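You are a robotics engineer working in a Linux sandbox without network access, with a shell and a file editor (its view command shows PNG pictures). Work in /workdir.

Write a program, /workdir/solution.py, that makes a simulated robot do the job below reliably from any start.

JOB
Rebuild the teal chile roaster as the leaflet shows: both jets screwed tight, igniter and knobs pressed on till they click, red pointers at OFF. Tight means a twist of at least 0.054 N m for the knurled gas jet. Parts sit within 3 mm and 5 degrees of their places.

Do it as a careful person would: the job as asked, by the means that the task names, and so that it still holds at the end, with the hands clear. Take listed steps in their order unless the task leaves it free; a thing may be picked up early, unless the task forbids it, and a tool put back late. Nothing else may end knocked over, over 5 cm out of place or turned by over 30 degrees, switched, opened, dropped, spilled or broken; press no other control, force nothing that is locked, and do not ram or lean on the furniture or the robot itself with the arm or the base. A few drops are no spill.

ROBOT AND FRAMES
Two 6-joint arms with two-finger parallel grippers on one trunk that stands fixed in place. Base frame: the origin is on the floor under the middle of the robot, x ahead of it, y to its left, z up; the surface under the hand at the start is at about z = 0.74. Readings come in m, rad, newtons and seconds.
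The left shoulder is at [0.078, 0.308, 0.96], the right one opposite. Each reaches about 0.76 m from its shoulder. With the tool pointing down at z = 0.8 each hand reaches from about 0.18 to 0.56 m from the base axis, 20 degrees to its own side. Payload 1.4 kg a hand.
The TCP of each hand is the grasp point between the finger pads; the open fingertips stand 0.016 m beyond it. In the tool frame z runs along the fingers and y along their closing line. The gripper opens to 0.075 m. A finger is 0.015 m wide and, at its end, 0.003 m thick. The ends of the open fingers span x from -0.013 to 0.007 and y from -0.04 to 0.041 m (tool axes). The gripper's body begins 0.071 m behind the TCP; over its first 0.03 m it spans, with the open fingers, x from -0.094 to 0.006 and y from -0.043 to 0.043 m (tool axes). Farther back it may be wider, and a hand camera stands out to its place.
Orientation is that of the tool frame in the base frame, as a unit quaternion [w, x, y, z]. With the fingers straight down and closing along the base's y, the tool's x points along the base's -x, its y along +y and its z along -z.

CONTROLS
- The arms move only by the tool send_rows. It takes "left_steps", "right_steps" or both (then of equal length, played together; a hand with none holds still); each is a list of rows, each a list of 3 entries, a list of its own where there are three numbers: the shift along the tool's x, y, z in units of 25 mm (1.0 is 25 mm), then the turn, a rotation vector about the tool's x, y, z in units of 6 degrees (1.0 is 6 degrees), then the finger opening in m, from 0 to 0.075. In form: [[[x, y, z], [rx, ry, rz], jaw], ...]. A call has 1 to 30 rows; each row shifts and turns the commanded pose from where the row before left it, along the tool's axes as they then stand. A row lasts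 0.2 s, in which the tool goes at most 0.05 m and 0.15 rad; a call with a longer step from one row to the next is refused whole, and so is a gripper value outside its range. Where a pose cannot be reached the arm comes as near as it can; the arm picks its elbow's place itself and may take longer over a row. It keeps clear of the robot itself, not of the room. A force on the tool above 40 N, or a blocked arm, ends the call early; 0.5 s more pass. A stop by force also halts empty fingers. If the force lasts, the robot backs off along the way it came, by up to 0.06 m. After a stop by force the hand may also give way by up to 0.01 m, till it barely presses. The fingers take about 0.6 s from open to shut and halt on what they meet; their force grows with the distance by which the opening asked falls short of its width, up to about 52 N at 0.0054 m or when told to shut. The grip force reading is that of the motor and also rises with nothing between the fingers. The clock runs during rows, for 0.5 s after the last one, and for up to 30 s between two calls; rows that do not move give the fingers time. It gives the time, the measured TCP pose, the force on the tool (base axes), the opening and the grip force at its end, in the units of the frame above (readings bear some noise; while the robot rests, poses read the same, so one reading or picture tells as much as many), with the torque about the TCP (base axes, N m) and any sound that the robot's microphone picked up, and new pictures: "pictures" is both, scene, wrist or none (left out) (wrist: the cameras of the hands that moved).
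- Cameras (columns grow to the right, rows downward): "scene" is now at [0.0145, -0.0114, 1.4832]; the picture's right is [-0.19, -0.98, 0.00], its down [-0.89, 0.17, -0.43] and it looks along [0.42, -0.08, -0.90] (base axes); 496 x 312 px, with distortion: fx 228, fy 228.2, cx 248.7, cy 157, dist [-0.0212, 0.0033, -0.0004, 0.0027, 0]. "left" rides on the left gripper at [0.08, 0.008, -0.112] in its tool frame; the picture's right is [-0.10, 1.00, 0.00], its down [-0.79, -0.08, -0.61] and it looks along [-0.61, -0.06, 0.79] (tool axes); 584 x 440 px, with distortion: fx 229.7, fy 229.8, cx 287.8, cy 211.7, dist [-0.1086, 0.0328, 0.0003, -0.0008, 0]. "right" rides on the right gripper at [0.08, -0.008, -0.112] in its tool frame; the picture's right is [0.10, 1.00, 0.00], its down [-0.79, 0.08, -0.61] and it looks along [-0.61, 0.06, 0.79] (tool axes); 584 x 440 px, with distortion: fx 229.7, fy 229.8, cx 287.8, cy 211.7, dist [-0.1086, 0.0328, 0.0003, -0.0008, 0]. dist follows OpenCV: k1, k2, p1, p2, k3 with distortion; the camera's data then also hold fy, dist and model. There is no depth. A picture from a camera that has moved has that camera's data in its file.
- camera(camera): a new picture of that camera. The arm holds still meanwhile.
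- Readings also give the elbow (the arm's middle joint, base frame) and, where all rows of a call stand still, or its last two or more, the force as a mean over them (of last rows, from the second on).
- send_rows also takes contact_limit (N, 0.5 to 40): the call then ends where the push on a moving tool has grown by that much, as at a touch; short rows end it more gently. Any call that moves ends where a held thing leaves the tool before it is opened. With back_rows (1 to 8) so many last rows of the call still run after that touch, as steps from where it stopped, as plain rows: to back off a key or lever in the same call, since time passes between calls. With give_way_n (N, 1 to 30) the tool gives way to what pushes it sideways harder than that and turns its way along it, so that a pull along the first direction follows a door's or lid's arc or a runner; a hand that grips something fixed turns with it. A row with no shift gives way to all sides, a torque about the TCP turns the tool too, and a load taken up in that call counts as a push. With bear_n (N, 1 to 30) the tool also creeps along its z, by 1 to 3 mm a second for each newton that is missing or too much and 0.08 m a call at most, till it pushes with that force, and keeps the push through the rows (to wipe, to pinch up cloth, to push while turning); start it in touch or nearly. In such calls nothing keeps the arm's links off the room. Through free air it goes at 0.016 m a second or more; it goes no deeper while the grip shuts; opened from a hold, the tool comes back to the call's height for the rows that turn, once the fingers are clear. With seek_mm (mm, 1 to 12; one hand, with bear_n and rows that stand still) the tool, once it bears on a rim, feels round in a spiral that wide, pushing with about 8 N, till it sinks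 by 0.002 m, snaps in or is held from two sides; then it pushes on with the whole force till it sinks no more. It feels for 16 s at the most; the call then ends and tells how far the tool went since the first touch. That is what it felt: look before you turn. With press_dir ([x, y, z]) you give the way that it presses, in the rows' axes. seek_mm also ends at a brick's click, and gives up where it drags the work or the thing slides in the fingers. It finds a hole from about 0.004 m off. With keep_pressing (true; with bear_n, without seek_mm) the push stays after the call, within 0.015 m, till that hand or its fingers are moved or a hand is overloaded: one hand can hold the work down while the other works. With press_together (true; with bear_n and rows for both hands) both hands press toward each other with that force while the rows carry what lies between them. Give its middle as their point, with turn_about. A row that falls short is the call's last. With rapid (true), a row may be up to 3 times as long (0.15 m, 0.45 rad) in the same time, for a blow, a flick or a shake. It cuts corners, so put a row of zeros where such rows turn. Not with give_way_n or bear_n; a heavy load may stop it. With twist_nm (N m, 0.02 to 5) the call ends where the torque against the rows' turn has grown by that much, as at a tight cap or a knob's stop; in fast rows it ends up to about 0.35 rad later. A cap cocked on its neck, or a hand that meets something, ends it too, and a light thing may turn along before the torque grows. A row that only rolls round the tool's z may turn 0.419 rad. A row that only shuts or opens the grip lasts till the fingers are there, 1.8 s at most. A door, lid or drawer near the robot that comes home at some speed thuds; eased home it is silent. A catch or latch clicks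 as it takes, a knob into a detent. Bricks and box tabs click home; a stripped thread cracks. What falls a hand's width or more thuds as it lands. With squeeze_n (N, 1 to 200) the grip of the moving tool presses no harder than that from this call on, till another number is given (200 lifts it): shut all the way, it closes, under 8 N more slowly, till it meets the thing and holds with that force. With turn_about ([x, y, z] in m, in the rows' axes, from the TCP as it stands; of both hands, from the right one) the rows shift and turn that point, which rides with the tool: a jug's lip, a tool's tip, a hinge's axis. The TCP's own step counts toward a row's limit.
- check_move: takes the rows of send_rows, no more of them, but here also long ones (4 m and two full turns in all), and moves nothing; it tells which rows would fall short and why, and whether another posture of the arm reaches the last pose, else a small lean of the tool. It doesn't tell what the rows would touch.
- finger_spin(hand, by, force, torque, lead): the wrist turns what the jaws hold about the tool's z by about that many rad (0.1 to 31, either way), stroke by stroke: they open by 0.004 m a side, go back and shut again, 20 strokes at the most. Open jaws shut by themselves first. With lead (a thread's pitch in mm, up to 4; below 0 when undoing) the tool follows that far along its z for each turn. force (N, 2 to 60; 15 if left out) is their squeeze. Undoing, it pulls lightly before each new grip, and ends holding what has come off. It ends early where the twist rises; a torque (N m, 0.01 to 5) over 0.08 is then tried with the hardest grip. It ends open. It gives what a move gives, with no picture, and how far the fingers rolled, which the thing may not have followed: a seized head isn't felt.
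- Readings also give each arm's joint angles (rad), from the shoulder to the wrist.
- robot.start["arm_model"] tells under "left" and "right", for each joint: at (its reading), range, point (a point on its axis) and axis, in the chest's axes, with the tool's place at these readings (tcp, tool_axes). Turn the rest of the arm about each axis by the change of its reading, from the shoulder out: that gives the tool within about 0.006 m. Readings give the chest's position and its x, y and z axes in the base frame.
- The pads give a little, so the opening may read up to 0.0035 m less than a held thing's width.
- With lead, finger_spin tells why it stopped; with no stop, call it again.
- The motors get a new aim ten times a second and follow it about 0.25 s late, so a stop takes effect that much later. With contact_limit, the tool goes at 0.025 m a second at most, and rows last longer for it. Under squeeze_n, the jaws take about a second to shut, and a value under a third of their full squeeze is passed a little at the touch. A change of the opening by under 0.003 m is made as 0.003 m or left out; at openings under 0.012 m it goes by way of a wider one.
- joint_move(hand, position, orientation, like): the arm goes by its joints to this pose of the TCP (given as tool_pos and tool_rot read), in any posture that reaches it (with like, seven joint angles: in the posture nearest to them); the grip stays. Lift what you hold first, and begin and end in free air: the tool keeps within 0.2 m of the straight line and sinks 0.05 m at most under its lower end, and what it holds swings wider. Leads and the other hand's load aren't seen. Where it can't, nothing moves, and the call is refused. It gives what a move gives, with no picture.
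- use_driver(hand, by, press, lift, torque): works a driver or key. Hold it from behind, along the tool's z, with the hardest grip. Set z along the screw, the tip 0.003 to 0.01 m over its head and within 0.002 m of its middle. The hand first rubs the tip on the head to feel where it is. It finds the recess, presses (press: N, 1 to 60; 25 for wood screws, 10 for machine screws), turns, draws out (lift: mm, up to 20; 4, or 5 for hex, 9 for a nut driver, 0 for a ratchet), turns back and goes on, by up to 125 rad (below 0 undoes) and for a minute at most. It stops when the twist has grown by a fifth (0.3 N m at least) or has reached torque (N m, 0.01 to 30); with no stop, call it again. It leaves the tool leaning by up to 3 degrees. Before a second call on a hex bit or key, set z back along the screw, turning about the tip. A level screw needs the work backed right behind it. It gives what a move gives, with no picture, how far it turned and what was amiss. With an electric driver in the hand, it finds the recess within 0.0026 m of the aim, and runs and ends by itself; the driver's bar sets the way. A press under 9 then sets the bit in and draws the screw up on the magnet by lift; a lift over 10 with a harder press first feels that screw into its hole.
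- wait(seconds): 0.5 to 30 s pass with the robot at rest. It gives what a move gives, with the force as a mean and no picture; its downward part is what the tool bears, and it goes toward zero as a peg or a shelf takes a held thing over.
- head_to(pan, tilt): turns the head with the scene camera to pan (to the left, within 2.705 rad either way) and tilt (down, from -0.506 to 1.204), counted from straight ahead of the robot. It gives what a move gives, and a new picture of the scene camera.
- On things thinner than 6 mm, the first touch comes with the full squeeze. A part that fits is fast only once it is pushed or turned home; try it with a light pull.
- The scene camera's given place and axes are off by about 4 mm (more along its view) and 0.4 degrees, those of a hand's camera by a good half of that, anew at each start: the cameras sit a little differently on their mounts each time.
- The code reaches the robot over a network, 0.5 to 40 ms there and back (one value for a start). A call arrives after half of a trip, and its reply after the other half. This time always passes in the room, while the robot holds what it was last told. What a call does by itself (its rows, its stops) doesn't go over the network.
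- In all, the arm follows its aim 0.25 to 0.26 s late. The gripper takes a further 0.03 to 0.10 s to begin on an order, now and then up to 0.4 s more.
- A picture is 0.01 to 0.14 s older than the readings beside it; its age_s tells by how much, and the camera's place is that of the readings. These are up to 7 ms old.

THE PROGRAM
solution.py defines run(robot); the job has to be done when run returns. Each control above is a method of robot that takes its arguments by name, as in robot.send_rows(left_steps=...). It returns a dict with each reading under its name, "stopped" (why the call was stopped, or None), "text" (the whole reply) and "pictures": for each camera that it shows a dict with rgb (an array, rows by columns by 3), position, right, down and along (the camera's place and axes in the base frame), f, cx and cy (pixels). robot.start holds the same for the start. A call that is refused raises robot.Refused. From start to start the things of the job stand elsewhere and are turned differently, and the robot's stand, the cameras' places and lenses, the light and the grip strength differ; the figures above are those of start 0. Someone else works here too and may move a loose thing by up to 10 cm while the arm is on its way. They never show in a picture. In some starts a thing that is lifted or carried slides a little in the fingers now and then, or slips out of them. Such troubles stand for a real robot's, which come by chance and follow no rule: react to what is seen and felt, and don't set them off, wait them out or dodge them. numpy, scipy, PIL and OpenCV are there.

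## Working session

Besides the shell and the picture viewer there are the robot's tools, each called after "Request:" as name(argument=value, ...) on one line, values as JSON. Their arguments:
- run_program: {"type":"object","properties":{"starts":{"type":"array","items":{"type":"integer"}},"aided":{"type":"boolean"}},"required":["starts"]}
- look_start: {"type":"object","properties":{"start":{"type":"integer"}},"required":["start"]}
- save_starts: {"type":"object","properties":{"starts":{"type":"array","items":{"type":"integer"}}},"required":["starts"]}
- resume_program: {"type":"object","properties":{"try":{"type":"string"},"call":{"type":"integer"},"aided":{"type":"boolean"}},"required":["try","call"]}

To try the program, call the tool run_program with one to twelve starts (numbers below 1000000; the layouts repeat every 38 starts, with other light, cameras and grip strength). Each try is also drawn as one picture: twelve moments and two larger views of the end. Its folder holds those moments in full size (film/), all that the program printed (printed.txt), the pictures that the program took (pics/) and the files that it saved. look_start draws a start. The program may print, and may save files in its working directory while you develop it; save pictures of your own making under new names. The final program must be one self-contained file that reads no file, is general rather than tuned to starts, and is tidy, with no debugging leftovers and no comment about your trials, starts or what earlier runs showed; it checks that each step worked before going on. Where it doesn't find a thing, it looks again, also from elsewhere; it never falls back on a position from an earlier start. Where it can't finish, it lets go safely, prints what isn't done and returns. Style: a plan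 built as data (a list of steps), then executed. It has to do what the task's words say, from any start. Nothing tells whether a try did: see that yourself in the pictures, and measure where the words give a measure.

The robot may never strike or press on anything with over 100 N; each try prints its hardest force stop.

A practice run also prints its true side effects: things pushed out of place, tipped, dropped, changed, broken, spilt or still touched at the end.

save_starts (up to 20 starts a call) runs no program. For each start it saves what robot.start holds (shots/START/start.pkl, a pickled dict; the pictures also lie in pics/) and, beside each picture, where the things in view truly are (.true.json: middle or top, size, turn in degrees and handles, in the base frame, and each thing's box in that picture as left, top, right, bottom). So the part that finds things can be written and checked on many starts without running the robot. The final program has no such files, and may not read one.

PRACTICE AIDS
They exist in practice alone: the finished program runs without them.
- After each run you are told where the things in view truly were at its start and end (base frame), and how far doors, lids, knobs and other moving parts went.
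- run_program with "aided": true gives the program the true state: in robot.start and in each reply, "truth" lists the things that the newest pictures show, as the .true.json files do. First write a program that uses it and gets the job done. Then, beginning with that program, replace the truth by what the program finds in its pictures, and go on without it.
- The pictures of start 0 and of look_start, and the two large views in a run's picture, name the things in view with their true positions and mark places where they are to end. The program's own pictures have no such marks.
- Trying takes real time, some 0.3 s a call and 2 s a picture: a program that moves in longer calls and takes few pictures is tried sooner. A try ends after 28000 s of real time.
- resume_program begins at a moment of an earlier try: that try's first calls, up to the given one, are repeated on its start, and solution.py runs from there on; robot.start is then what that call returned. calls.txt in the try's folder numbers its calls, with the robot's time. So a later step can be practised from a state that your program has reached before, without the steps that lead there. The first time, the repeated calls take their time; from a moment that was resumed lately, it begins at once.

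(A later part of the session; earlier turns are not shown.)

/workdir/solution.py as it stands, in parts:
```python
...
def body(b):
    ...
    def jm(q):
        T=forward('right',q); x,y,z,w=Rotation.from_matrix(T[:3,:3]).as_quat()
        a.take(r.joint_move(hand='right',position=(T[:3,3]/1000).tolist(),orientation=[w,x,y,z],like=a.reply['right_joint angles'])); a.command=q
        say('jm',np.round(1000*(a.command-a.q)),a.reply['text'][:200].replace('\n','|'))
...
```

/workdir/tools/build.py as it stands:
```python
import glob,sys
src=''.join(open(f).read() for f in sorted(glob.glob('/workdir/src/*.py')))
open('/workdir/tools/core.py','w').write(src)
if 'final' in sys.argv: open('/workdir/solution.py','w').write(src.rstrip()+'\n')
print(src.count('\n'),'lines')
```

```bash
cd /workdir; cat src/50* src/51* src/52* src/60*
```

```text
# ------------------------------------------------------------- the roaster
# Its frame: origin in the middle of the burner on the top face, x toward the
# back, y to the left of someone who stands at the knobs.

STUDS = [(0.0, 22.3), (0.0, -22.3)]
SOCKET = (-75.1, 0.0)
STEMS = [(-139.8, 56.0), (-139.8, -56.0)]
SLOT_ANGLES = (45, 135, 225, 315)


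class Roaster:
    name, level, swell = "roaster", 800.0, 0.001
    body = [box(TEAL, (-175, 110), (-125, 125), (-54, -1)),
            box(METAL, (-99, 104), (-118, 118), (-2, -0.7))]
    fittings = ([Tube(METAL, 45, 0, 6.6, 40.2), Tube(METAL, 9.4, 0, 8.7, pose=at(*SOCKET, 0))]
                + [Tube(BRASS, 3, 0, 9, pose=at(*p, 0)) for p in STUDS]
                + [Tube(BRASS, 3, 0, 17, pose=at(*p, 0)) for p in STEMS]
                + [box(METAL, (86, 117), (-7.5, 7.5), (0, 16.3), at(0, 0, 0, a))
                   for a in SLOT_ANGLES])
    shape = body + fittings

    def __init__(self):
        """Rows of point, tangent, band, order (1 a step, 2 a line) and sign."""
        def oblong(x0, x1, half, z, step):
            return outline(np.array([(x0, -half, z), (x1, -half, z),
                                     (x1, half, z), (x0, half, z)]), step)

        plain, dark, paint = (BLACK, 1, 0), (BLACK, 1, 1), (BLACK, 2, -1)
        marks = [(oblong(-99.2, 104.3, 118.1, -0.7, 6), (TEAL, 1, -1)),
                 (circle((0, 0, 6.6), 45.1, 6), plain), (circle((0, 0, 6.6), 40.2, 5), plain),
                 (circle((*SOCKET, 8.7), 2.8, 2), dark), (circle((*SOCKET, 8.7), 9.4, 4), plain)]
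        marks += [(carry_edges(at(0, 0, 0, a), oblong(89.6, 113.7, 3.75, 16.3, 3)), dark)
                  for a in SLOT_ANGLES]
        strokes = [(-2.1, 37.6, 7.1, 37.6), (-2.1, 31, 7.1, 31), (-2.1, 26, 7.1, 26),
                   (2.5, 35.8, 2.5, 32.8), (-0.6, -25.5, 5.2, -25.5), (-0.6, -26.5, -0.6, -30.5),
                   (27.9, 0.6, 34.3, 0.6), (34.3, -0.4, 34.3, -3.9),
                   (27.9, -6.4, 34.3, -6.4), (34.3, -7.4, 34.3, -10.9)]
        lettering = np.vstack([segment((a, b, 0), (c, d, 0), 2.5) for a, b, c, d in strokes]
                              + [circle((2.3, -35, 0), 2.9, 3), circle((31.1, 7.1, 0), 3.2, 3)])
        for stem in STEMS:
            marks += [(circle((*stem, 0.3), 6.9, 3), (BRASS, 1, 1)),
                      (carry_edges(at(*stem, 0), lettering), paint)]
        self.edges = np.vstack([np.c_[rows, np.tile(kind, (len(rows), 1))] for rows, kind in marks])

    def measure(self, shot, pose, reach):
        edges = carry_edges(pose, self.edges)
        edges = edges[shot.sees(edges[:, :3], self.shape, pose, slack=3)]
        if len(edges) < 10:
            raise Unseen("the roaster is out of view")
        pixels, normals = edge_normals(shot, edges)
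        band, order, sign = edges[:, 6].astype(int), edges[:, 7:8], edges[:, 8:9]
        profile = edge_profiles(shot, shot.bands, pixels, normals, reach)
        profile = profile[np.arange(len(edges)), :, band]
        response = np.where(order == 1, profile[:, 5:-1] - profile[:, 1:-5],
                            profile[:, 3:-3] - (profile[:, 6:] + profile[:, :-6]) / 2)
        response = np.where(sign == 0, abs(response), response * sign)
        return edges[:, :3], pixels, normals, *best_peaks(response, reach)

    def candidates(self, shot, guess, reach, step, turns, count):
        """The poses around a guess at which the teal in the picture fits best."""
        offsets, poses, scores = grid((0, 0), reach, step).reshape(-1, 3), [], []
        for turn in turns:
            pose = guess @ at(0, 0, 0, turn)
            points = carry(pose, grid((-32, 0), (216, 180), 12).reshape(-1, 3))
            points = points[shot.sees(points, self.shape, pose, slack=40)]
            if len(points) == 0:
                raise Unseen("the roaster is out of view")
            rays = (points - shot.eye) / norm(points - shot.eye)[:, None]
            depth, colour = cast([(self.body, pose)], shot.eye, rays)
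            points[colour != NOTHING] = (shot.eye + rays * depth[:, None])[colour != NOTHING]
            teal, _ = shot.likeness_at(TEAL, points + offsets[:, None])
            scores.append(teal @ np.where(colour == TEAL, 1.0, -0.7) / max(1, (colour == TEAL).sum()))
            poses += [frame(offset) @ pose for offset in offsets]
        scores, poses = np.concatenate(scores), np.array(poses)
        return poses[best_apart(poses[:, :3, 3], scores, 2 * step, count)]


ROASTER = Roaster()


# ------------------------------------------------------------- the gripper

FINGER_FACES = ([(6.5, 16), (-3, 15.5), (-12, 7), (-18, 0), (-34, -20), (6.5, -20)],    # x, z
                [(6.5, -20), (-34, -20), (-60, -40), (-100, -57), (-100, -66), (7, -66)])
HAND_BODY = [box(FINGER, (-100, 7), (-45, 45), (-101, -66)),
             box(FINGER, (-76, -12), (-32, 32), (-200, -101))]
CAMERA_BODY = box(FINGER, (62, 93), (-26, 26), (-138, -100))
HAND_CORNERS = np.array([(x, sign * y, z) for sign in (1, -1) for x, y, z in (
    (5, 22, 16), (-12, 25, 7), (-34, 31, -20), (6, 31, -20), (-60, 36, -40), (-100, 45, -57),
    (7, 45, -66), (-100, 45, -101), (93, 26, -100), (93, 26, -138))])
PADS = at(1.5, 0, 12.5)    # where the fingertips hold small things


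def finger_part(face, opening):
    corners = np.array([(x, opening / 2 + y, z) for x, z in face
                        for y in (0, np.interp(-z, (-16, 20, 66), (2.5, 11, 24)))])
    return [Hull(FINGER, corners * (1, sign, 1)) for sign in (1, -1)]


@cache
def hand_shape(opening):
    """The gripper in the tool frame, without its camera."""
    return [solid for face in FINGER_FACES for solid in finger_part(face, opening)] + HAND_BODY


@cache
def hand_points(opening):
    """Points on the two fingertips, and on the rest of the hand."""
    shape = hand_shape(opening)
    return points_on(shape[:2], 5), points_on(shape[2:] + [CAMERA_BODY], 18)


def pinch(point, yaw, lean=0.0):
    """The hand pose whose fingertips straddle an upright line and just reach down to a point."""
    rise = 3.5 * np.cos(np.radians(lean)) + 5 * abs(np.sin(np.radians(lean)))
    return hand_pose(np.add(point, (0, 0, rise)), yaw, lean) @ inv(PADS)


class Fingers:
    """The outline of both fingers as their own camera sees it."""

    RIM = np.array([(-34, 0, -25), (-25.1, 0, -12), (-17.8, 0, 0), (-11.6, 0, 7), (-7.2, 0, 12),
                    (-2.9, 0, 15), (4.2, 0.9, 16), (6.2, 2.2, 16), (5, 3.7, 14), (5, 4.8, 8),
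                    (5, 6.2, 0), (5, 8.6, -12), (5, 12.2, -20), (5, 16.3, -30), (5, 20.6, -40)])

    swell = 0.001

    def __init__(self, opening):
        rims = [(self.RIM + (0, opening / 2, 0)) * (1, sign, 1) for sign in (1, -1)]
        self.edges = np.vstack([segment(a, b, 2.5) for rim in rims for a, b in zip(rim, rim[1:])])

    def measure(self, shot, pose, reach):
        edges = carry_edges(pose, self.edges)
        pixels, normals = edge_normals(shot, edges)
        profile = edge_profiles(shot, np.exp(-shot.bands[..., BLACK] / 2), pixels, normals, reach)
        response = 2 * abs(profile[:, 5:-1] - profile[:, 1:-5]) / profile.mean(1, keepdims=True)
        return edges[:, :3], pixels, normals, *best_peaks(response, reach)


# ------------------------------------------------- finding things in pictures

def halo(solid, attitude=np.eye(4)):
    """Points around a solid, where its colour should have ended."""
    points = carry(attitude, solid.points(5))
    low, size = points.min(0), np.ptp(points, axis=0)
    rim = outline(shadow(points) * (1, 1, 0), size.max() / 6)
    margin = 3 + 0.3 * size[2] + 0.05 * size[:2].min()
    return rim[:, :3] + margin * np.cross(rim[:, 3:], (0, 0, 1)) + (0, 0, low[2] + size[2] / 2)


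class Model:
    """A shape to look for. Its first solid is the one that tells most."""

    swell = 0.5    # pixels

    def __init__(self, name, shape):
        self.name, self.shape = name, shape
        self.cores = {}
        for colour in dict.fromkeys(solid.colour for solid in shape):
            points = np.vstack([solid.core() for solid in shape if solid.colour == colour])
            self.cores[colour] = np.random.default_rng(0).permutation(points)[:60]

    def measure(self, shot, pose, reach):
        """Points on the outline, and how far and how clearly the picture shows it beside them."""
        eye, own, others = carry(inv(pose), shot.eye), [(self.shape, pose)], shot.others(self.shape)
        step = 2.5 * norm(eye) / shot.focal[0]
        edges = carry_edges(pose, np.vstack([solid.edges(eye, step) for solid in self.shape]))
        edges = edges[shot.sees(edges[:, :3], self.shape, pose, slack=0.2)]
        if len(edges) < 6:
            raise Unseen(f"the {self.name} is out of view")
        pixels, normals = edge_normals(shot, edges)
        left, right = (cast(own, shot.eye, shot.rays(pixels + k * normals))[1] for k in (1, -1))
        outward, inside = normals * np.where(left < right, -1, 1)[:, None], np.minimum(left, right)
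        behind = cast(own + others, shot.eye, shot.rays(pixels + 2 * outward))[1]
        keep = (left != right) & ~((inside == BLACK) & np.isin(behind, (BLACK, FINGER)))
        if keep.sum() < 6:
            raise Unseen(f"the {self.name} is hidden")
        edges, pixels, outward, inside, behind = (a[keep] for a in (edges, pixels, outward, inside, behind))
        profile = edge_profiles(shot, shot.bands, pixels, outward, reach)
        rise = profile[:, 5:-1] - profile[:, 1:-5]
        response = np.where(behind < inside, 1, -1)[:, None] * rise[np.arange(len(edges)), :,
                                                                     np.minimum(inside, behind)]
        return edges[:, :3], pixels, outward, *best_peaks(response + 0.3 * abs(rise[..., BLACK]), reach)

    def likeness(self, shot, attitude, places=np.zeros((1, 3))):
        """How well the colours in a picture suit this attitude at each of many places."""
        def share(colour, points):
            like, seen = shot.likeness_at(colour, places[:, None] + points)
            return like.sum(1) / np.maximum(seen.sum(1), 0.6 * len(points))

        first, *others = (share(colour, carry(attitude, points))
                          for colour, points in self.cores.items())
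        return first + 0.3 * sum(others) - share(self.shape[0].colour, halo(self.shape[0], attitude))

    def guesses(self, shot, attitudes, places, count):
        """The likeliest poses among these attitudes at these places."""
        colour, poses, scores = self.shape[0].colour, [], []
        for attitude in attitudes:
            probes = places[:, None] + carry(attitude, self.cores[colour][:8])
            likely = places[shot.likeness_at(colour, probes)[0].mean(1) > 0.25]
            if len(likely):
                scores.append(self.likeness(shot, attitude, likely))
                poses.append(attitude + np.pad(likely[..., None], ((0, 0), (0, 1), (3, 0))))
        if not poses:
            return []
        scores, poses = np.concatenate(scores), np.concatenate(poses)
        apart = 4 + 0.15 * np.ptp(self.cores[colour], axis=0).max()
        return [poses[k] for k in best_apart(poses[:, :3, 3], scores, apart, count) if scores[k] > 0.4]


class Landmark(Model):
    """A wooden thing that lies on the table and helps to calibrate the arms."""

    level = TABLE

    def candidates(self, shot, guess, reach, step, turns, count):
        places = grid(guess[:2, 3], reach, step).reshape(-1, 3) + (0, 0, TABLE)
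        return self.guesses(shot, [at(0, 0, 0, yaw_of(guess) + a) for a in turns], places, count)


BOARD = Landmark("board", [box(WOOD, (-150, 150), (-137.5, 137.5), (0, 6))])
STAND = Landmark("stand", [box(WOOD, (-42.5, 42.5), (-135, 135), (0, 22))])
# Other people's things lie to the left of the board: low ones first, then tall ones.
KEEP_OUT = [box(WOOD, (-190, 250), (141, 400), (0, 45)), box(WOOD, (-190, 250), (177, 400), (0, 195))]


# ------------------------------------------------------------- calibration

LANDMARKS = (ROASTER, BOARD, STAND)


class Calibration:
    """A Kalman filter over the errors of both arms' readings and the landmarks' places.

    An arm's errors are joint offsets, a shift of its base, a shift and a turn of
    its tool, and a local rest that fades as the arm moves on."""

    LOCAL = np.r_[0.9, 0.9, 0.9, np.radians([0.4, 0.4, 0.2])]
    ARM = np.r_[np.radians([0.5, 0.5, 0.7, 3.5, 2.2, 2.8]), 4, 4, 5, 2, 2, 4, [0.007] * 3, LOCAL]
    STATES = dict(zip(("left", "right", *LANDMARKS), np.split(np.arange(51), (21, 42, 45, 48))))

    def __init__(self):
        self.state, self.covariance, self.last_q = np.zeros(51), np.zeros((51, 51)), {}
        for side in SHOULDER:
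            # In the usual working posture, the base's shift makes up for the offsets.
            factors = np.eye(21)
            factors[6:9, :6] = -forward(side, np.array([0, -0.9, 1.2, 1.27, 0, 0]))[1][:3]
            factors *= self.ARM
            self.covariance[np.ix_(*[self.STATES[side]] * 2)] = factors @ factors.T

    def place(self, landmark):
        x, y, yaw = self.state[self.STATES[landmark]]
        return at(x, y, landmark.level, np.degrees(yaw))

    def put(self, landmark, pose, shift, turn):
        """Start again from this pose of a landmark, good to so many mm and degrees."""
        states = self.STATES[landmark]
        self.state[states] = *pose[:2, 3], np.radians(yaw_of(pose))
        self.covariance[states, :] = self.covariance[:, states] = 0
        self.doubt(landmark, shift, turn)

    def doubt(self, landmark, shift, turn):
        states = self.STATES[landmark]
        self.covariance[states, states] += np.array([shift, shift, np.radians(turn)]) ** 2

    def errors(self, side):
        offsets, shift, tool, local = np.split(self.state[self.STATES[side]], (6, 9, 15))
        return offsets, frame(tool[:3], tool[3:]), local + np.r_[shift, 0, 0, 0]

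    def pose(self, side, q):
        """Where the hand truly is at these readings of the joints."""
        offsets, tool, rest = self.errors(side)
        return nudge(forward(side, q + offsets)[0] @ tool, rest)

    def angles(self, side, poses, least_bend):
        offsets, tool, rest = self.errors(side)
        return inverse(side, nudge(poses, -rest) @ inv(tool), least_bend) - offsets

    def moved_to(self, side, q):
        """Let the local error fade. A nearly straight arm's readings count for little."""
        keep = np.exp(-norm(q - self.last_q.get(side, q + 9)) / 0.5)
        local = self.STATES[side][-6:]
        self.state[local] *= keep
        self.covariance[local, :] *= keep
        self.covariance[:, local] *= keep
        size = self.LOCAL * (1 + np.array([8, 8, 8, 2, 2, 2]) * ramp(q[2], 0.85, 0.25) ** 2)
        self.covariance[local, local] += (1 - keep ** 2) * size ** 2
        self.last_q[side] = q

    def sensitivity(self, side, q, point, landmark=None):
        """How the twist by which a thing at this point seems off depends on the state."""
        T, J = forward(side, q + self.errors(side)[0])
        lever = np.eye(6)
        lever[:3, 3:] = np.cross(np.eye(3), point - T[:3, 3]).T
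        H = np.zeros((6, 51))
        H[:, self.STATES[side]] = -lever @ np.hstack(
            [J, np.eye(6, 3), np.kron(np.eye(2), T[:3, :3]), np.eye(6)])
        if landmark:
            H[[0, 1, 5], self.STATES[landmark]] = 1
        return H

    def spread(self, H):
        return H @ self.covariance @ H.T + spread(0.3, 0.3, 0.1, 0.1)

    def update(self, H, seen, information):
        """Take in the twist by which a landmark seemed off its expected pose."""
        noise = inv(information + 1e-3 * inv(self.spread(H))) + spread(0.1, 0.1, 0.03, 0.03)
        gain = self.covariance @ H.T @ inv(H @ self.covariance @ H.T + noise)
        self.state += gain @ seen
        self.covariance -= gain @ H @ self.covariance
        self.covariance = (self.covariance + self.covariance.T) / 2
```

```bash
cd /workdir; cat src/30* src/40*; cat tools/dr.py tools/lg.py
```

```text
# ------------------------------------------------------------------ solids
# A shape is a list of tubes and convex hulls, and a body is a shape and its pose.
# Each solid gives its edges as rows of (point, tangent), points on its surface
# and in its core, its footprint, and the distance at which rays enter it.

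def segment(a, b, step):
    a, b = np.array(a, float), np.array(b, float)
    count = max(1, round(norm(b - a) / step))
    share = (np.arange(count)[:, None] + 0.5) / count
    return np.hstack([a + share * (b - a), np.tile((b - a) / norm(b - a), (count, 1))])


def circle(centre, radius, step):
    count = max(8, round(2 * np.pi * radius / step))
    a = (np.arange(count) + 0.5) * 2 * np.pi / count
    c, s, zero = np.cos(a), np.sin(a), 0 * a
    return np.hstack([centre + radius * np.c_[c, s, zero], np.c_[-s, c, zero]])


def outline(corners, step):
    return np.vstack([segment(a, b, step) for a, b in zip(corners, np.roll(corners, -1, 0))])


def carry_edges(T, edges):
    return np.hstack([carry(T, edges[:, :3]), edges[:, 3:6] @ T[:3, :3].T, edges[:, 6:]])


def shadow(points):
    return points[ConvexHull(points[:, :2]).vertices]


class Tube:
    def __init__(self, colour, outer, z0, z1, inner=0.0, pose=np.eye(4)):
        self.colour, self.outer, self.inner = colour, outer, inner
        self.z0, self.z1, self.pose, self.back = z0, z1, pose, inv(pose)

    def rims(self, step):
        return [circle((0, 0, z), r, step) for r in (self.outer, self.inner) if r
                for z in (self.z0, self.z1)]

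    def points(self, step):
        return carry(self.pose, np.vstack(self.rims(step))[:, :3])

    def core(self):
        radius = (self.outer + self.inner) / 2
        heights = np.interp([0.25, 0.5, 0.75], (0, 1), (self.z0, self.z1))
        return carry(self.pose, np.vstack([circle((0, 0, z), radius, 10) for z in heights])[:, :3])

    def footprint(self, pose):
        """The outline from above, and that of the hole if there is one."""
        rims = [carry(pose @ self.pose, rim[:, :3]) for rim in self.rims(3)]
        return [shadow(np.vstack(rims[:2]))] + rims[3:]

    def edges(self, eye, step):
        eye = carry(self.back, eye)
        edges = self.rims(step)
        if norm(eye[:2]) > self.outer:
            half = np.arccos(self.outer / norm(eye[:2]))
            for a in np.arctan2(eye[1], eye[0]) + np.array([half, -half]):
                x, y = self.outer * np.cos(a), self.outer * np.sin(a)
                edges.append(segment((x, y, self.z0), (x, y, self.z1), step))
        return carry_edges(self.pose, np.vstack(edges))

    def entry(self, eye, rays):
        o, d = carry(self.back, eye), rays @ self.back[:3, :3].T + 1e-9
        a, b = (d[:, :2] ** 2).sum(1), d[:, :2] @ o[:2]

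        def within(radius):
            half = np.sqrt(np.maximum(b * b - a * (o[:2] @ o[:2] - radius ** 2), 0))
            return (-b - half) / a, (-b + half) / a

        t0, t1 = (self.z0 - o[2]) / d[:, 2], (self.z1 - o[2]) / d[:, 2]
        enter, leave = within(self.outer)
        enter = np.maximum(enter, np.minimum(t0, t1))
        leave = np.minimum(leave, np.maximum(t0, t1))
        bore_in, bore_out = within(self.inner)
        enter = np.where((enter > bore_in) & (enter < bore_out), bore_out, enter)
        return np.where((enter < leave) & (enter > 0), enter, np.inf)


class Hull:
    def __init__(self, colour, corners):
        self.colour = colour
        hull = ConvexHull(corners)
        self.planes = np.unique(hull.equations.round(6), axis=0)
        self.creases = [hull.points[np.delete(face, k)]
                        for i, face in enumerate(hull.simplices)
                        for k, j in enumerate(hull.neighbors[i])
                        if i < j and hull.equations[i, :3] @ hull.equations[j, :3] < 0.999]
        self.corners = hull.points[hull.vertices]

    def points(self, step):
        lines = [segment(a, b, step)[:, :3] for a, b in itertools.combinations(self.corners, 2)
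                 if (self.planes @ np.r_[(a + b) / 2, 1]).max() > -0.01]
        points = np.vstack([self.corners, *lines])
        _, kept = np.unique((points / step).round(), axis=0, return_index=True)
        return np.vstack([self.corners, points[kept]])

    def core(self):
        middle = self.corners.mean(0)
        points = self.points(np.ptp(self.corners, axis=0).max() / 4) - middle
        return np.vstack([middle + 0.4 * points[::2], middle + 0.85 * points])

    def footprint(self, pose):
        return [shadow(carry(pose, self.corners))]

    def edges(self, eye, step):
        return np.vstack([segment(a, b, step) for a, b in self.creases])

    def entry(self, eye, rays):
        rate = rays @ self.planes[:, :3].T + 1e-12
        t = -(self.planes[:, :3] @ eye + self.planes[:, 3]) / rate
        enter = np.where(rate < 0, t, -np.inf).max(1)
        leave = np.where(rate > 0, t, np.inf).min(1)
        return np.where((enter < leave) & (enter > 0), enter, np.inf)


def box(colour, xs, ys, zs, pose=np.eye(4)):
    return Hull(colour, carry(pose, list(itertools.product(xs, ys, zs))))


def points_on(shape, step):
    return np.vstack([solid.points(step) for solid in shape])


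def cast(bodies, eye, rays):
    """Distance and colour of what each ray meets first among these bodies."""
    depth, colour = np.full(len(rays), np.inf), np.full(len(rays), NOTHING)
    for shape, pose in bodies:
        origin, local = carry(inv(pose), eye), rays @ pose[:3, :3]
        for solid in shape:
            t = solid.entry(origin, local)
            colour[t < depth] = solid.colour
            depth = np.minimum(depth, t)
    return depth, colour


def paint(image, outlines, value, corner, step=1.0):
    """Fill a footprint in an image whose rows run along x and columns along y."""
    cells = [((points[:, :2] - corner) / step * 16)[:, ::-1].round().astype(np.int32)
             for points in outlines]
    return cv2.fillPoly(image, cells, value, shift=4)


TABLE = 740.0


class Relief:
    """The height of everything known, on a grid of one mm."""

    CORNER, SIZE = np.array([0, -800]), np.array([1000, 1600])

    def __init__(self, bodies):
        self.maps = {0: np.full(self.SIZE, TABLE, np.float32)}
        layers = [(carry(pose, solid.points(30))[:, 2].max(), solid.footprint(pose))
                  for shape, pose in bodies for solid in shape]
        for top, outlines in sorted(layers, key=lambda layer: layer[0]):
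            paint(self.maps[0], outlines, max(TABLE, top), self.CORNER)

    def height(self, points, margin=0):
        """The greatest height within a margin around each point."""
        if margin not in self.maps:
            kernel = cv2.getStructuringElement(cv2.MORPH_ELLIPSE if margin < 10 else cv2.MORPH_RECT,
                                               (2 * margin + 1,) * 2)
            self.maps[margin] = cv2.dilate(self.maps[0], kernel)
        cells = np.clip(points[..., :2] - self.CORNER + 0.5, 0, self.SIZE - 1).astype(int)
        return self.maps[margin][cells[..., 0], cells[..., 1]]

    def clearance(self, poses, points, margin):
        """By how much the points stay above everything, at one pose or at each of many."""
        points = carry(poses, points)
        return (points[..., 2] - self.height(points, margin)).min(-1)


# ------------------------------------------------------------------ vision

# Colours of solids. Where two meet, the edge is told by the first of them.
RED, BRASS, WHITE, BLACK, METAL, TEAL, WOOD, FINGER, NOTHING = range(9)
TABLE_GREEN = np.array([106, 128, 110], np.float32)


def ramp(x, low, high):
    return np.clip((x - low) / (high - low), 0, 1)


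def camera_pose(picture):
    T = frame(1000 * np.array(picture["position"]))
    axes = np.transpose([picture["right"], picture["down"], picture["along"]])
    T[:3, :3] = Rotation.from_matrix(axes).as_matrix()
    return T


class Shot:
    """A picture, its camera's pose, and the known bodies that may hide things in it."""

    def __init__(self, picture, pose, bodies=()):
        self.rgb, self.pose, self.bodies = picture["rgb"], pose, list(bodies)
        self.focal = np.array([picture["f"], picture.get("fy", picture["f"])])
        self.centre = np.array([picture["cx"], picture["cy"]])
        self.dist = np.array(picture.get("dist", np.zeros(5)), float)
        self.bands, self.likeness = colour_maps(self.rgb)
        self.landmarks = []    # those that were made out in it

    @property
    def eye(self):
        return self.pose[:3, 3]

    def project(self, points):
        Y = (np.asarray(points, float) - self.eye) @ self.pose[:3, :3]
        depth = np.maximum(Y[..., 2], 0.3 * norm(Y))
        x, y = Y[..., 0] / depth, Y[..., 1] / depth
        r2 = x * x + y * y
        k1, k2, p1, p2, k3 = self.dist
        gain = 1 + r2 * (k1 + r2 * (k2 + r2 * k3))
        u = x * gain + 2 * p1 * x * y + p2 * (r2 + 2 * x * x)
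        v = y * gain + 2 * p2 * x * y + p1 * (r2 + 2 * y * y)
        return np.stack([u, v], -1) * self.focal + self.centre

    def rays(self, pixels):
        flat = ((np.asarray(pixels, float) - self.centre) / self.focal).reshape(-1, 1, 2)
        flat = cv2.undistortPoints(flat, np.eye(3), self.dist)[:, 0]
        rays = np.c_[flat, np.ones(len(flat))] @ self.pose[:3, :3].T
        return rays / norm(rays)[:, None]

    def inside(self, pixels, border=3):
        size = np.array(self.rgb.shape[1::-1])
        return ((pixels >= border) & (pixels < size - border)).all(-1)

    def sample(self, image, pixels):
        """Values of an image at a two-dimensional array of pixel positions."""
        return np.concatenate([cv2.remap(image, np.float32(pixels[k:k + 30000]), None, cv2.INTER_LINEAR,
                                         borderMode=cv2.BORDER_REPLICATE)
                               for k in range(0, len(pixels), 30000)])

    def others(self, shape):
        return [body for body in self.bodies if body[0] is not shape]

    def sees(self, points, shape, pose=None, slack=1.0):
        """Which points on a shape lie in the picture, unhidden. Given its pose, it hides some itself."""
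        bodies = self.others(shape) + ([] if pose is None else [(shape, pose)])
        rays = points - self.eye
        depth, _ = cast(bodies, self.eye, rays / norm(rays)[:, None])
        return self.inside(self.project(points)) & (depth > norm(rays) - slack)

    @cached_property
    def unhidden(self):
        """An image that is 1 where the hand is out of the way."""
        pixels = np.mgrid[2:self.rgb.shape[1]:4, 2:self.rgb.shape[0]:4].T
        _, colour = cast(self.bodies[:1], self.eye, self.rays(pixels))
        free = cv2.erode(np.float32(colour != FINGER).reshape(pixels.shape[:2]), np.ones((3, 3)))
        return cv2.resize(free, self.rgb.shape[1::-1])

    def blank(self, bodies):
        """Take the colours of known bodies out, so that nothing else is found in them."""
        for shape, pose in bodies:
            for solid in shape:
                rim = cv2.convexHull(np.int32(self.project(carry(pose, solid.points(10))).round()))
                cv2.fillConvexPoly(self.likeness[solid.colour], rim, 0)
                cv2.polylines(self.likeness[solid.colour], [rim], True, 0, 4)

    def likeness_at(self, colour, points):
        """How like a colour a two-dimensional array of points looks, and which are in view."""
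        pixels = self.project(points)
        seen = self.sample(self.unhidden, pixels) * self.inside(pixels)
        return self.sample(self.likeness[colour], pixels) * seen, seen


def colour_maps(rgb):
    """For each colour, a band in which it stands out and each pixel's likeness to it."""
    rgb = cv2.GaussianBlur(rgb.astype(np.float32), (0, 0), 0.7)
    r, g, b = cv2.split(rgb)
    table = rgb[(g > 1.1 * r) & (g < 1.5 * r) & (g > 1.02 * b)]
    r, g, b = cv2.split(rgb * TABLE_GREEN / np.median([*table[::20], *[TABLE_GREEN] * 50], 0))
    level = (r + g + b) / 3 + 12
    red, yellow = (r - g) / level, (r + 0.5 * g - 1.5 * b) / (1.5 * level)
    teal, light, pale = (g + b - 2 * r) / (2 * level), np.log(level / 127), np.log((b + 12) / 122)
    tint = np.hypot(2 * red, yellow)
    bands = {RED: red / 2, BRASS: yellow, WHITE: pale, BLACK: -light, METAL: -tint,
             TEAL: teal, WOOD: red}
    grey = ramp(red, -0.125, -0.07) * ramp(tint, 0.42, 0.28)
    likeness = {RED: ramp(red, 0.3, 0.6), BRASS: ramp(yellow, 0.52, 0.68),
                WHITE: grey * ramp(tint, 0.33, 0.22) * ramp(light, -0.5, -0.1),
                BLACK: grey * ramp(light, -0.3, -0.6),
                METAL: grey * ramp(light, -0.9, -0.5), TEAL: ramp(teal, 0.35, 0.55),
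                WOOD: ramp(red, 0.03, 0.12)}
    return np.dstack([bands[colour] for colour in range(FINGER)]), likeness


def edge_normals(shot, edges):
    """Pixel positions of edge points, and unit vectors toward the edges' left."""
    pixels = shot.project(edges[:, :3])
    along = shot.project(edges[:, :3] + 0.1 * edges[:, 3:6]) - pixels
    along /= norm(along)[:, None] + 1e-12
    return pixels, np.c_[along[:, 1], -along[:, 0]]


def edge_profiles(shot, image, pixels, normals, reach):
    """The image across each edge point, in half pixels, smoothed along the edge."""
    steps = np.arange(-reach - 2, reach + 2.01, 0.5)
    across = pixels[:, None] + steps[:, None] * normals[:, None]
    along = 0.8 * np.c_[-normals[:, 1], normals[:, 0]][:, None]
    return sum(shot.sample(image, across + k * along) for k in (-1, 0, 1)) / 3


def best_peaks(response, reach):
    """Offset in pixels and weight of the best peak near the middle of each row."""
    steps = 0.5 * (np.arange(response.shape[1]) - (response.shape[1] - 1) / 2)
    middle = response[:, 1:-1]
    peaks = (middle >= response[:, :-2]) & (middle > response[:, 2:])
    merit = np.where(peaks, middle * np.exp(-(steps[1:-1] / reach) ** 2), 0)
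    rows, best = np.arange(len(response)), merit.argmax(1) + 1
    before, peak, after = (response[rows, best + k] for k in (-1, 0, 1))
    found = merit.max(1) > 0
    offset = steps[best] + 0.25 * (before - after) / np.minimum(before - 2 * peak + after, -1e-9)
    return np.where(found, offset, 0), np.where(found, ramp(peak, 0, 0.15) ** 2, 0)


@dataclass
class Fit:
    pose: np.ndarray
    score: float           # the share of the model's edges that were found in place
    count: int             # how many of its edge points were in view
    information: np.ndarray


def fit_edges(shot, model, guess, spread, reaches, start=None):
    """Move a model from a guess, or from another start, until its edges lie on the picture's.

    spread is the covariance of the guess, and reaches are the distances in
    pixels over which edges are looked for, round by round. Blur may swell or
    shrink the whole outline a little, which is fitted along with the pose."""
    pose, prior = guess if start is None else start, block_diag(inv(spread), model.swell ** -2)
    for reach in reaches:
        try:
            points, pixels, normals, offset, weight = model.measure(shot, pose, reach)
        except Unseen:
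            return Fit(guess, 0.0, 0, 0 * spread)
        shifts = np.stack([((shot.project(points + 0.1 * e) - pixels) * normals).sum(1) / 0.1
                           for e in np.eye(3)], 1)
        J = np.c_[shifts, np.cross(points - pose[:3, 3], shifts), np.ones(len(points))]
        step, pull = np.zeros(7), prior @ np.r_[twist(pose, guess), 0]
        for k in range(6):
            scale = max(0.6, 0.6 * reach * 0.7 ** k)
            robust = weight / (1 + ((offset - J @ step) / scale) ** 2) ** 2
            information = J.T @ (J * robust[:, None])
            step = np.linalg.solve(information + prior, J.T @ (robust * offset) - pull)
        pose = nudge(pose, step[:6])
    score = weight[abs(offset - J @ step) < 1].sum() / max(20, len(weight))
    information -= np.outer(information[6], information[6]) / (information + prior)[6, 6]
    return Fit(pose, score, len(weight), information[:6, :6])


def spread(shift, height, tilt, turn):
    """Covariance of a pose from its deviations in mm and degrees."""
    return np.diag(np.r_[shift, shift, height, np.radians([tilt, tilt, turn])] ** 2)


def grid(centre, reach, step):
    """Points at height zero, in rows along x and columns along y."""
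    xs, ys = (np.arange(-r, r + 1e-6, s) for r, s in np.broadcast(np.broadcast_to(reach, 2), step))
    return np.dstack(np.meshgrid(centre[0] + xs, centre[1] + ys, 0.0, indexing="ij"))


def best_apart(places, scores, apart, count):
    """Indices of the best scores whose places lie apart from each other."""
    scores, chosen = scores.copy(), []
    while len(chosen) < count and scores.max() > -np.inf:
        chosen.append(scores.argmax())
        scores[norm(places - places[chosen[-1]]) < apart] = -np.inf
    return chosen


"""logging harness around core.run for practice runs"""
import sys; sys.path.insert(0,'/workdir/tools')
from dv import *
import dv, core, traceback
LOG=[None]; BENCH=[None]; T0=time.time()
def say(*a):
    print(f'#{REC[0].n} t{REC[0].t:.0f}',*a,file=LOG[0],flush=True)
class Rec2(Rec):
    def __getattr__(s,name):
        if name.startswith('_'): raise AttributeError(name)
        if name=='Refused': return s._r.Refused
        def f(**k):
            try: r=getattr(s._r,name)(**k)
            except s._r.Refused as e: s.n+=1; say('REFUSED',name,str(e)[:300]); raise
            s.n+=1; s.log.append((name,{a:b for a,b in k.items() if 'steps' not in a},{a:b for a,b in r.items() if a not in('pictures','text')})); s.t=r.get('time_s',s.t)
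            if r.get('truth') is not None and r.get('pictures'): s.truth=r['truth']
            extra=' | '.join(l for l in r['text'].split('\n') if l.strip() and not l.startswith(('left_','right_','chest','time_s','head pan','left joints','right joints','stops so far')))
            if extra and name not in('camera','head_to') or r.get('stopped'): say('   **',name,extra[:300])
            return r
        return f
NAMES={getattr(core,v).name:k for k,v in KINDNAMES.items()}
def middle(kind): return np.r_[((kind.surface.min(0)+kind.surface.max(0))/2)[:2],HEIGHT[kind.name]/2]
def versus(kind,pose):
    c=carry(pose,middle(kind)); ts=[t for t in REC[0].truth if t['name']==NAMES[kind.name]]
    if not ts: return ''
    t=min(ts,key=lambda t:norm(1000*np.array(t['centre'])-c)); p=1000*np.array(t['centre'])
    out='| err %s'%(c-p)
    R=[x for x in REC[0].truth if x['name']=='chile roaster']
    if R:
        R=true_roaster(R); l=carry(inv(R),p)
        if abs(l[0]+32)<150 and abs(l[1])<130: out+=' rel %s true %s'%(carry(inv(BENCH[0].roaster),c)-l,l-(0,0,middle(kind)[2]))
    out+=' tilt %.0f'%t['tilt']
    if kind.symmetry!=ROUND: out+=' dyaw %.1f'%wrap(yaw_of(pose)-yaw_of(part_pose(t)),180)
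    return out
def show(x):
    return fmt(x) if isinstance(x,np.ndarray) and x.shape==(4,4) else fmtw(x) if isinstance(x,np.ndarray) and x.shape==(6,) else '%.2f'%x if isinstance(x,float) else x
PICS={}
def keep(tag,shot,pose):
    rec=REC[0]
    if id(shot.rgb) not in PICS: PICS[id(shot.rgb)]=(shot.rgb,cv2.imencode('.jpg',shot.rgb,[cv2.IMWRITE_JPEG_QUALITY,97,cv2.IMWRITE_JPEG_SAMPLING_FACTOR,cv2.IMWRITE_JPEG_SAMPLING_FACTOR_444])[1])
    rec.notes.append(dict(tag=tag,n=rec.n,jpg=PICS[id(shot.rgb)][1],pic=dict(f=shot.focal[0],fy=shot.focal[1],cx=shot.centre[0],cy=shot.centre[1],dist=shot.dist),cam=shot.pose.copy(),
        bodies=[(shape_name(s),p) for s,p in shot.bodies],pose=pose,truth=rec.truth,roaster=BENCH[0].roaster,width=[a.width for a in BENCH[0].arms]))
    for k in list(PICS)[:-3]: del PICS[k]
def shape_name(s):
    for m in (*KINDS,*LANDMARKS):
        if m.shape is s: return m.name
    return next(w for w in range(-5,82) if hand_shape(w) is s)
def named(n): return hand_shape(n) if isinstance(n,int) else next(m for m in (*KINDS,*LANDMARKS) if m.name==n).shape
def reshot(n): return Shot(dict(n['pic'],rgb=cv2.imdecode(n['jpg'],1)),n['cam'],[(named(s),p) for s,p in n['bodies']])
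def _note(tag,*a):
    if len(a)>=3 and isinstance(a[2],Fit):
        shot,model,fit=a[:3]
        if fit.pose is None: return say(tag,'none')
        if tag.startswith('sight') and (fit.count<60 or (model is not ROASTER and fit.score<0.42)): return
        if tag.startswith('stock') and fit.score<0.3: return
        extra=versus(model,fit.pose) if isinstance(model,Kind) else ''
        R=[x for x in REC[0].truth if x['name']=='chile roaster']
        if model is ROASTER and R: extra='| err '+fmtw(twist(BENCH[0].roaster,true_roaster(R)))
        say(tag,*([] if tag.startswith('sight') else [fmt(fit.pose)]),'s%.2f n%d'%(fit.score,fit.count),*map(show,a[3:]),extra); keep(tag,shot,fit.pose)
    elif tag in('poised','lowered'):
        b,arm,station,x=a; say(tag,fmtw(twist(inv(b.roaster)@arm.pose@arm.held,station)),show(x),'w%.1f'%arm.width,'bend %.2f'%arm.q[2])
    else: say(tag,*map(show,a))
core.note=_note
_Bench=core.Bench
def go(robot,body=None,state=None):
    LOG[0]=open('log.txt','w')
    class B(_Bench):
        def __new__(cls,r):
            if state:
                b=pickle.load(open(glob.glob('/workdir/runs/'+state)[0],'rb')); b.robot._r=robot; REC[0]=b.robot
            else: b=_Bench(r)
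            BENCH[0]=b; return b
    REC[0]=Rec2(robot); core.Bench=B
    persist=core.persist
    def logged(bench,work,*a):
        say('=====',work.__name__,*[s.name for s in a],'real %.0f cpu %.0f'%(time.time()-T0,time.process_time())); return persist(bench,work,*a)
    core.persist=logged
    try:
        if body: body(B(REC[0]))
        else: core.run(REC[0])
    except Exception: traceback.print_exc(); traceback.print_exc(file=LOG[0])
    finally:
        say('end real %.0f cpu %.0f'%(time.time()-T0,time.process_time())); pickle.dump(REC[0].notes,open('notes.pkl','wb')); pickle.dump(REC[0].log[1:],open('log.pkl','wb'))
HEIGHT={'gas jet':16,'igniter':32,'burner body':43,'large flame ring':14,'large flame cover':12,'small flame ring':14,'small flame cover':14,'pan support':77,'gas knob':28,'roasting screen':36}
def truly(step):
    k=step.kind; m=middle(k).copy(); m[2]=HEIGHT[k.name]/2; R=[x for x in REC[0].truth if x['name']=='chile roaster']
    ts=[t for t in REC[0].truth if t['name']==NAMES[k.name]]
    if not R or not ts: return None
    offs=[(carry(inv(true_roaster(R)),1000*np.array(t['centre']))-carry(step.seat,m),t['tilt']) for t in ts]
    return min(offs,key=lambda o:norm(o[0]))
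_confirm=core.confirm
OVERRULE=[False]
def confirm2(bench,arm,step,part):
    try: _confirm(bench,arm,step,part); ok=True
    except Trouble as e: ok=False; err=e
    t=truly(step)
    if t is not None:
        good=norm(t[0][:2])<4 and abs(t[0][2])<2.5 and t[1]<5
        say('verdict',ok,good,t[0],t[1])
        if good and not ok and OVERRULE[0]:
            if part in bench.loose: bench.loose.remove(part)
            bench.fitted.append(step); return
    if not ok: raise err
core.confirm=confirm2
def steps(ks):
    def body(b):
        for work in (get_bearings,bring_roaster,Bench.survey_parts): core.persist(b,work)
        for k in ks:
            try:
                core.persist(b,seat_part,PLAN[k])
                if PLAN[k].fasten: core.persist(b,PLAN[k].fasten,PLAN[k])
            except Trouble as e:
                say('TROUBLE GIVEN UP',e); core.persist(b,stand_back)
        core.persist(b,stand_back)
    return body
import sys,glob,re
# lg.py run [start] [level] [from] [to]
run=int(sys.argv[1]); start=sys.argv[2] if len(sys.argv)>2 else '*'; level=int(sys.argv[3]) if len(sys.argv)>3 else 0
lo=int(sys.argv[4]) if len(sys.argv)>4 else 0; hi=int(sys.argv[5]) if len(sys.argv)>5 else 10**9
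for f in sorted(glob.glob(f'/workdir/runs/{run:03d}_start{start}/log.txt')):
    print('#####',f.split('/')[-2]); L=open(f).read().split('\n'); row=''
    for i,l in enumerate(L):
        m=re.match(r'#(\d+) t(\d+) +(.*)',l)
        if not m:
            if l: print(l[:200])
            continue
        n,t,x=int(m[1]),m[2],m[3]
        if not lo<=n<=hi: continue
        if level>=1:
            if level==1 and (re.match(r'sight (stand|board)|stock|push|reached|station .* True',x) or (x.startswith('sight') and float(re.search(r's(\d\.\d+)',x)[1])>=0.5) or (x.startswith('screw') and 'screw' in L[i+1] and 'screw' in L[min(i+2,len(L)-1)] and 'screw' in L[min(i+3,len(L)-1)])): continue
            if level==1: x=re.sub(r'^((?:load|inspect|again) [a-z ]+?) \([^)]*\)',r'\1',x)
            print(f'#{n}',re.sub(r'  +',' ',x)[:190]); continue
        w=x.split()
        if x.startswith('====='):
            if w[1] in('screw','press'): row+=' '+w[1].upper(); continue
            if row: print(row)
            row=f'#{n} t{t} '+(' '.join(w[-7:-4]) if w[1]=='seat_part' else w[1])+':'
        elif x.startswith('TROUBLE'): row+=f' !!#{n}[{x[8:70]}]'
        elif x.startswith('route'): row+=' %s%.0f'%(w[2][0].upper(),float(w[1]))
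        elif x.startswith('station') and w[2]=='False': row+=' via'
        elif x.startswith('lowered'): row+=' d'+re.search(r'\) (\S+)',x)[1][:-1]
        elif x.startswith(('load','inspect')): row+=' '+x[0]+re.search(r' s\d?(\.\d+)',x)[1]
        elif x.startswith('verdict'): row+=(' T' if w[1]==w[2] else ' WRONG-'+w[1])+re.sub(r'\[ +','[',re.sub(r'  +',' ',x[x.index('['):]))
        elif x.startswith('confirm'): row+=' '+re.sub(r'\[ +','[',re.sub(r'  +',' ',x[8:]))
        elif x.startswith('screw') and not 'screw' in L[i+1].split()[2:3]: row+=' %.0f/%s'%(float(w[1]),w[2])
        elif x.startswith('push') and w[-1]=='1': row+=' '+w[1]+'N'
        elif x.startswith('**') and 'heard: snap' not in x or x.startswith('REFUSED'): row+=f' #{n}<{x[3:70]}>'
        elif x.startswith('end'): row+=f' END t{t} '+x[4:]
    if row: print(row)
```

```bash
cd /workdir; sed -i "s/T=forward('right',q); /T=forward('right',q)[0]; /" solution.py; grep -n "T=forward" solution.py; python tools/build.py
```

```text
8:        T=forward('right',q)[0]; x,y,z,w=Rotation.from_matrix(T[:3,:3]).as_quat()
2008 lines
```

Request:
run_program(starts=[0])

```text
start 0: the program ran to its end; ended at 113 s after 46 calls; force stops 0; side effects: none; picture: runs/041_start0/film.png
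truly, at the start (base frame, m): chile roaster middle [0.59, -0.053, 0.779], turned -91.0 degrees; burner body middle [0.678, 0.186, 0.767], turned 2.0 degrees; large flame ring middle [0.697, 0.317, 0.753], turned -90.0 degrees; large flame cover middle [0.548, 0.315, 0.752], turned -90.0 degrees; small flame ring middle [0.569, 0.148, 0.753], turned -84.0 degrees; small flame cover middle [0.402, 0.229, 0.747], turned 67.0 degrees; pan support middle [0.514, -0.335, 0.784], turned -180.0 degrees; pan support middle [0.514, -0.375, 0.784], turned -180.0 degrees; pan support middle [0.514, -0.415, 0.784], turned -180.0 degrees; pan support middle [0.514, -0.455, 0.784], turned -180.0 degrees; roasting screen middle [0.67, -0.362, 0.758], turned -88.0 degrees; knurled gas jet middle [0.472, -0.235, 0.77], turned -90.0 degrees; knurled gas jet middle [0.518, -0.235, 0.77], turned -90.0 degrees; spark igniter middle [0.495, -0.285, 0.769], turned -90.0 degrees; gas knob middle [0.45, 0.147, 0.758], turned 2.0 degrees; gas knob middle [0.479, 0.203, 0.76], turned -170.0 degrees
truly, at the end (base frame, m): chile roaster middle [0.59, -0.053, 0.779], turned -91.0 degrees; burner body middle [0.678, 0.186, 0.767], turned 2.0 degrees; large flame ring middle [0.697, 0.317, 0.753], turned -90.0 degrees; large flame cover middle [0.548, 0.315, 0.752], turned -90.0 degrees; small flame ring middle [0.569, 0.148, 0.753], turned -84.0 degrees; small flame cover middle [0.402, 0.229, 0.747], turned 67.0 degrees; pan support middle [0.514, -0.335, 0.784], turned -180.0 degrees; pan support middle [0.514, -0.375, 0.784], turned -180.0 degrees; pan support middle [0.514, -0.415, 0.784], turned -180.0 degrees; pan support middle [0.514, -0.455, 0.784], turned -180.0 degrees; roasting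 screen middle [0.67, -0.362, 0.758], turned -88.0 degrees; knurled gas jet middle [0.472, -0.235, 0.77], turned -90.0 degrees; knurled gas jet middle [0.518, -0.235, 0.77], turned -90.0 degrees; spark igniter middle [0.495, -0.285, 0.769], turned -90.0 degrees; gas knob middle [0.45, 0.147, 0.758], turned 2.0 degrees; gas knob middle [0.479, 0.203, 0.76], turned -170.0 degrees
```

```bash
cd /workdir; cat runs/041_start0/log.txt | cut -c1-330
```

```text
#1 t2 start [-1. -1.  0. -2.  2.  1.]
#3 t6 P by rows [ 1. -2. -6.  3.  0.  3.]
#4 t6 jm [ 1. -1. -6.  3.  0.  3.] time_s: 6.5|left_tool_pos: [0.287, 0.4287, 0.9839]|left_tool_rot: [0.003, -0.001, 1.0, 0.008]|left_wrist_force: [0.3, 0.0, 0.1]|left_torque: [0.01, -0.01, 0.01]|left_width: 0.0751|left_grip_force: 0.0
#5 t9 P by jm [-2.  6. -9.  2. -2. -2.]
#12 t29 P after trips [-3.  1. -5. -4.  2. -1.]
#14 t34 far 0.40 [ -3.  15. -23.  10.   1.  -5.]
#16 t38 P after far [ 2.  1. -5. -2. -2.  2.]
#18 t43 far 0.30 [ -2.  13. -43.  22.   2.   1.]
#20 t48 P after far [-2.  1. -2. -3.  2. -2.]
#22 t52 far 0.22 [ -2.  13. -25.  11.   1.  -0.]
#24 t57 P after far [-1.  8.  1. -2.  2. -1.]
#25 t58 jm [ 1.  6.  2. -2.  2. -1.] time_s: 57.6|left_tool_pos: [0.2869, 0.4287, 0.9839]|left_tool_rot: [0.003, -0.002, 1.0, 0.008]|left_wrist_force: [0.0, -0.5, -0.6]|left_torque: [0.0, -0.01, 0.01]|left_width: 0.0751|left_grip_force: 
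#26 t60 P by jm [-1.  4. -3.  3.  2. -3.]
#28 t63 wrist 3 1.78 [ 0.  3. -7.  8. -0.  0.]
#30 t67 P after [-0.  4. -4. -4.  2. -0.]
#32 t75 wrist 3 -1.00 [-1.  2. -9.  3. -2.  1.]
#34 t83 P after [ 2. -2. -5.  3.  0. -0.]
#36 t89 wrist 5 2.06 [-1. -2. -9.  9.  1.  6.]
#38 t96 P after [-4. -1. -4.  7.  2. -6.]
#40 t101 wrist 4 1.51 [ -4.  26. -50. 110.   4. -88.]
#42 t107 P after [-3.  1. -9.  8.  2. -1.]
#43 t108 jm [-2.  1. -5.  4.  2. -2.] time_s: 107.8|left_tool_pos: [0.2869, 0.4288, 0.9839]|left_tool_rot: [0.003, -0.002, 1.0, 0.008]|left_wrist_force: [0.4, -0.2, -0.2]|left_torque: [-0.01, 0.01, -0.04]|left_width: 0.0751|left_grip_forc
#44 t110 P by jm [ 0. -0.  3. -3. -2.  0.]
#45 t111 jm [1. 5. 1. 4. 5. 1.] time_s: 110.6|left_tool_pos: [0.2869, 0.4288, 0.9839]|left_tool_rot: [0.003, -0.002, 1.0, 0.008]|left_wrist_force: [0.2, -0.8, 0.4]|left_torque: [0.0, -0.03, -0.02]|left_width: 0.0751|left_grip_force:
#46 t113 P+ by jm [ 1.  0. -3.  1.  2. -1.]
#46 t113 end real 83 cpu 1
```

```bash
cd /workdir; grep -h "\*\*" runs/039_start*/log.txt | grep -v "heard: snap" | cut -c1-330 | head -50
```

```text
#78 t123    ** send_rows right hand out of reach, approached as far as the arm can: row 2 (row 2: the arm would meet the robot's body; short by 0.004 m and 0.0 rad)
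#79 t124    ** send_rows right hand out of reach, approached as far as the arm can: row 2 (row 2: the arm would meet the robot's body; short by 0.003 m and 0.0 rad)
#102 t155    ** send_rows right hand out of reach, approached as far as the arm can: row 3 (row 3: the arm would meet the robot's body; short by 0.006 m and 0.017 rad)
#103 t156    ** send_rows right hand out of reach, approached as far as the arm can: row 2 (row 2: the arm would meet the robot's body; short by 0.004 m and 0.0 rad)
#138 t205    ** send_rows right hand out of reach, approached as far as the arm can: row 2 (row 2: the arm would meet the robot's body; short by 0.006 m and 0.017 rad)
#167 t246    ** send_rows right hand out of reach, approached as far as the arm can: row 2 (row 2: the arm would meet the robot's body; short by 0.007 m and 0.035 rad)
#974 t1812    ** send_rows stopped in row 1 (right hand): the force on the tool passed its limit at 40 N (the readings are from after the stop); the commanded pose is now the measured one
#991 t1846    ** send_rows left hand out of reach, approached as far as the arm can: row 20 (row 20: the arm would meet the other arm; short by 0.006 m and 0.017 rad)
#81 t129    ** send_rows right hand out of reach, approached as far as the arm can: row 2 (row 2: the arm would meet the robot's body; short by 0.005 m and 0.0 rad)
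#107 t165    ** send_rows right hand out of reach, approached as far as the arm can: row 3 (row 3: the arm would meet the robot's body; short by 0.007 m and 0.017 rad)
#108 t166    ** send_rows right hand out of reach, approached as far as the arm can: row 2 (row 2: the arm would meet the robot's body; short by 0.004 m and 0.017 rad)
#659 t1222    ** send_rows left hand out of reach, approached as far as the arm can: row 16 (row 16: the arm would meet the other arm; short by 0.028 m and 0.105 rad)
#59 t96    ** send_rows stopped in row 3 (right hand): the arm was blocked; the commanded pose is now the measured one
#78 t123    ** send_rows right hand out of reach, approached as far as the arm can: row 2 (row 2: the arm would meet the robot's body; short by 0.004 m and 0.017 rad)
#137 t243    ** send_rows stopped in row 4 (right hand): the held thing left the tool; the commanded pose is now the measured one
#447 t820    ** send_rows stopped in row 8 (right hand): the held thing left the tool; the commanded pose is now the measured one
#85 t134    ** send_rows left hand out of reach, approached as far as the arm can: row 2 (row 2: the arm would meet the robot's body; short by 0.006 m and 0.0 rad)
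#105 t162    ** send_rows left hand out of reach, approached as far as the arm can: row 3 (row 3: the arm would meet the robot's body; short by 0.005 m and 0.017 rad)
#106 t163    ** send_rows left hand out of reach, approached as far as the arm can: row 2 (row 2: the arm would meet the robot's body; short by 0.007 m and 0.017 rad)
#145 t219    ** send_rows left hand out of reach, approached as far as the arm can: row 2 (row 2: the arm would meet the robot's body; short by 0.008 m and 0.017 rad)
#146 t220    ** send_rows left hand out of reach, approached as far as the arm can: row 2 (row 2: the arm would meet the robot's body; short by 0.003 m and 0.017 rad)
#174 t259    ** send_rows left hand out of reach, approached as far as the arm can: row 1 (row 1: the arm would meet the robot's body; short by 0.003 m and 0.017 rad)
#214 t316    ** send_rows left hand out of reach, approached as far as the arm can: row 2 (row 2: the arm would meet the robot's body; short by 0.008 m and 0.035 rad)
#243 t357    ** send_rows left hand out of reach, approached as far as the arm can: row 2 (row 2: the arm would meet the robot's body; short by 0.007 m and 0.035 rad)
#71 t113    ** send_rows right hand out of reach, approached as far as the arm can: row 2 (row 2: the arm would meet the robot's body; short by 0.005 m and 0.0 rad)
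#96 t147    ** send_rows right hand out of reach, approached as far as the arm can: row 3 (row 3: the arm would meet the robot's body; short by 0.005 m and 0.017 rad)
#175 t296    ** send_rows stopped in row 3 (right hand): the force on the tool passed its limit at 42 N (the readings are from after the stop); the commanded pose is now the measured one
#423 t781    ** send_rows left hand out of reach, approached as far as the arm can: row 19 (row 19: the arm would meet the other arm; short by 0.021 m and 0.052 rad)
#23 t51    ** send_rows stopped in row 4 (left hand): the arm was blocked; the commanded pose is now the measured one
```

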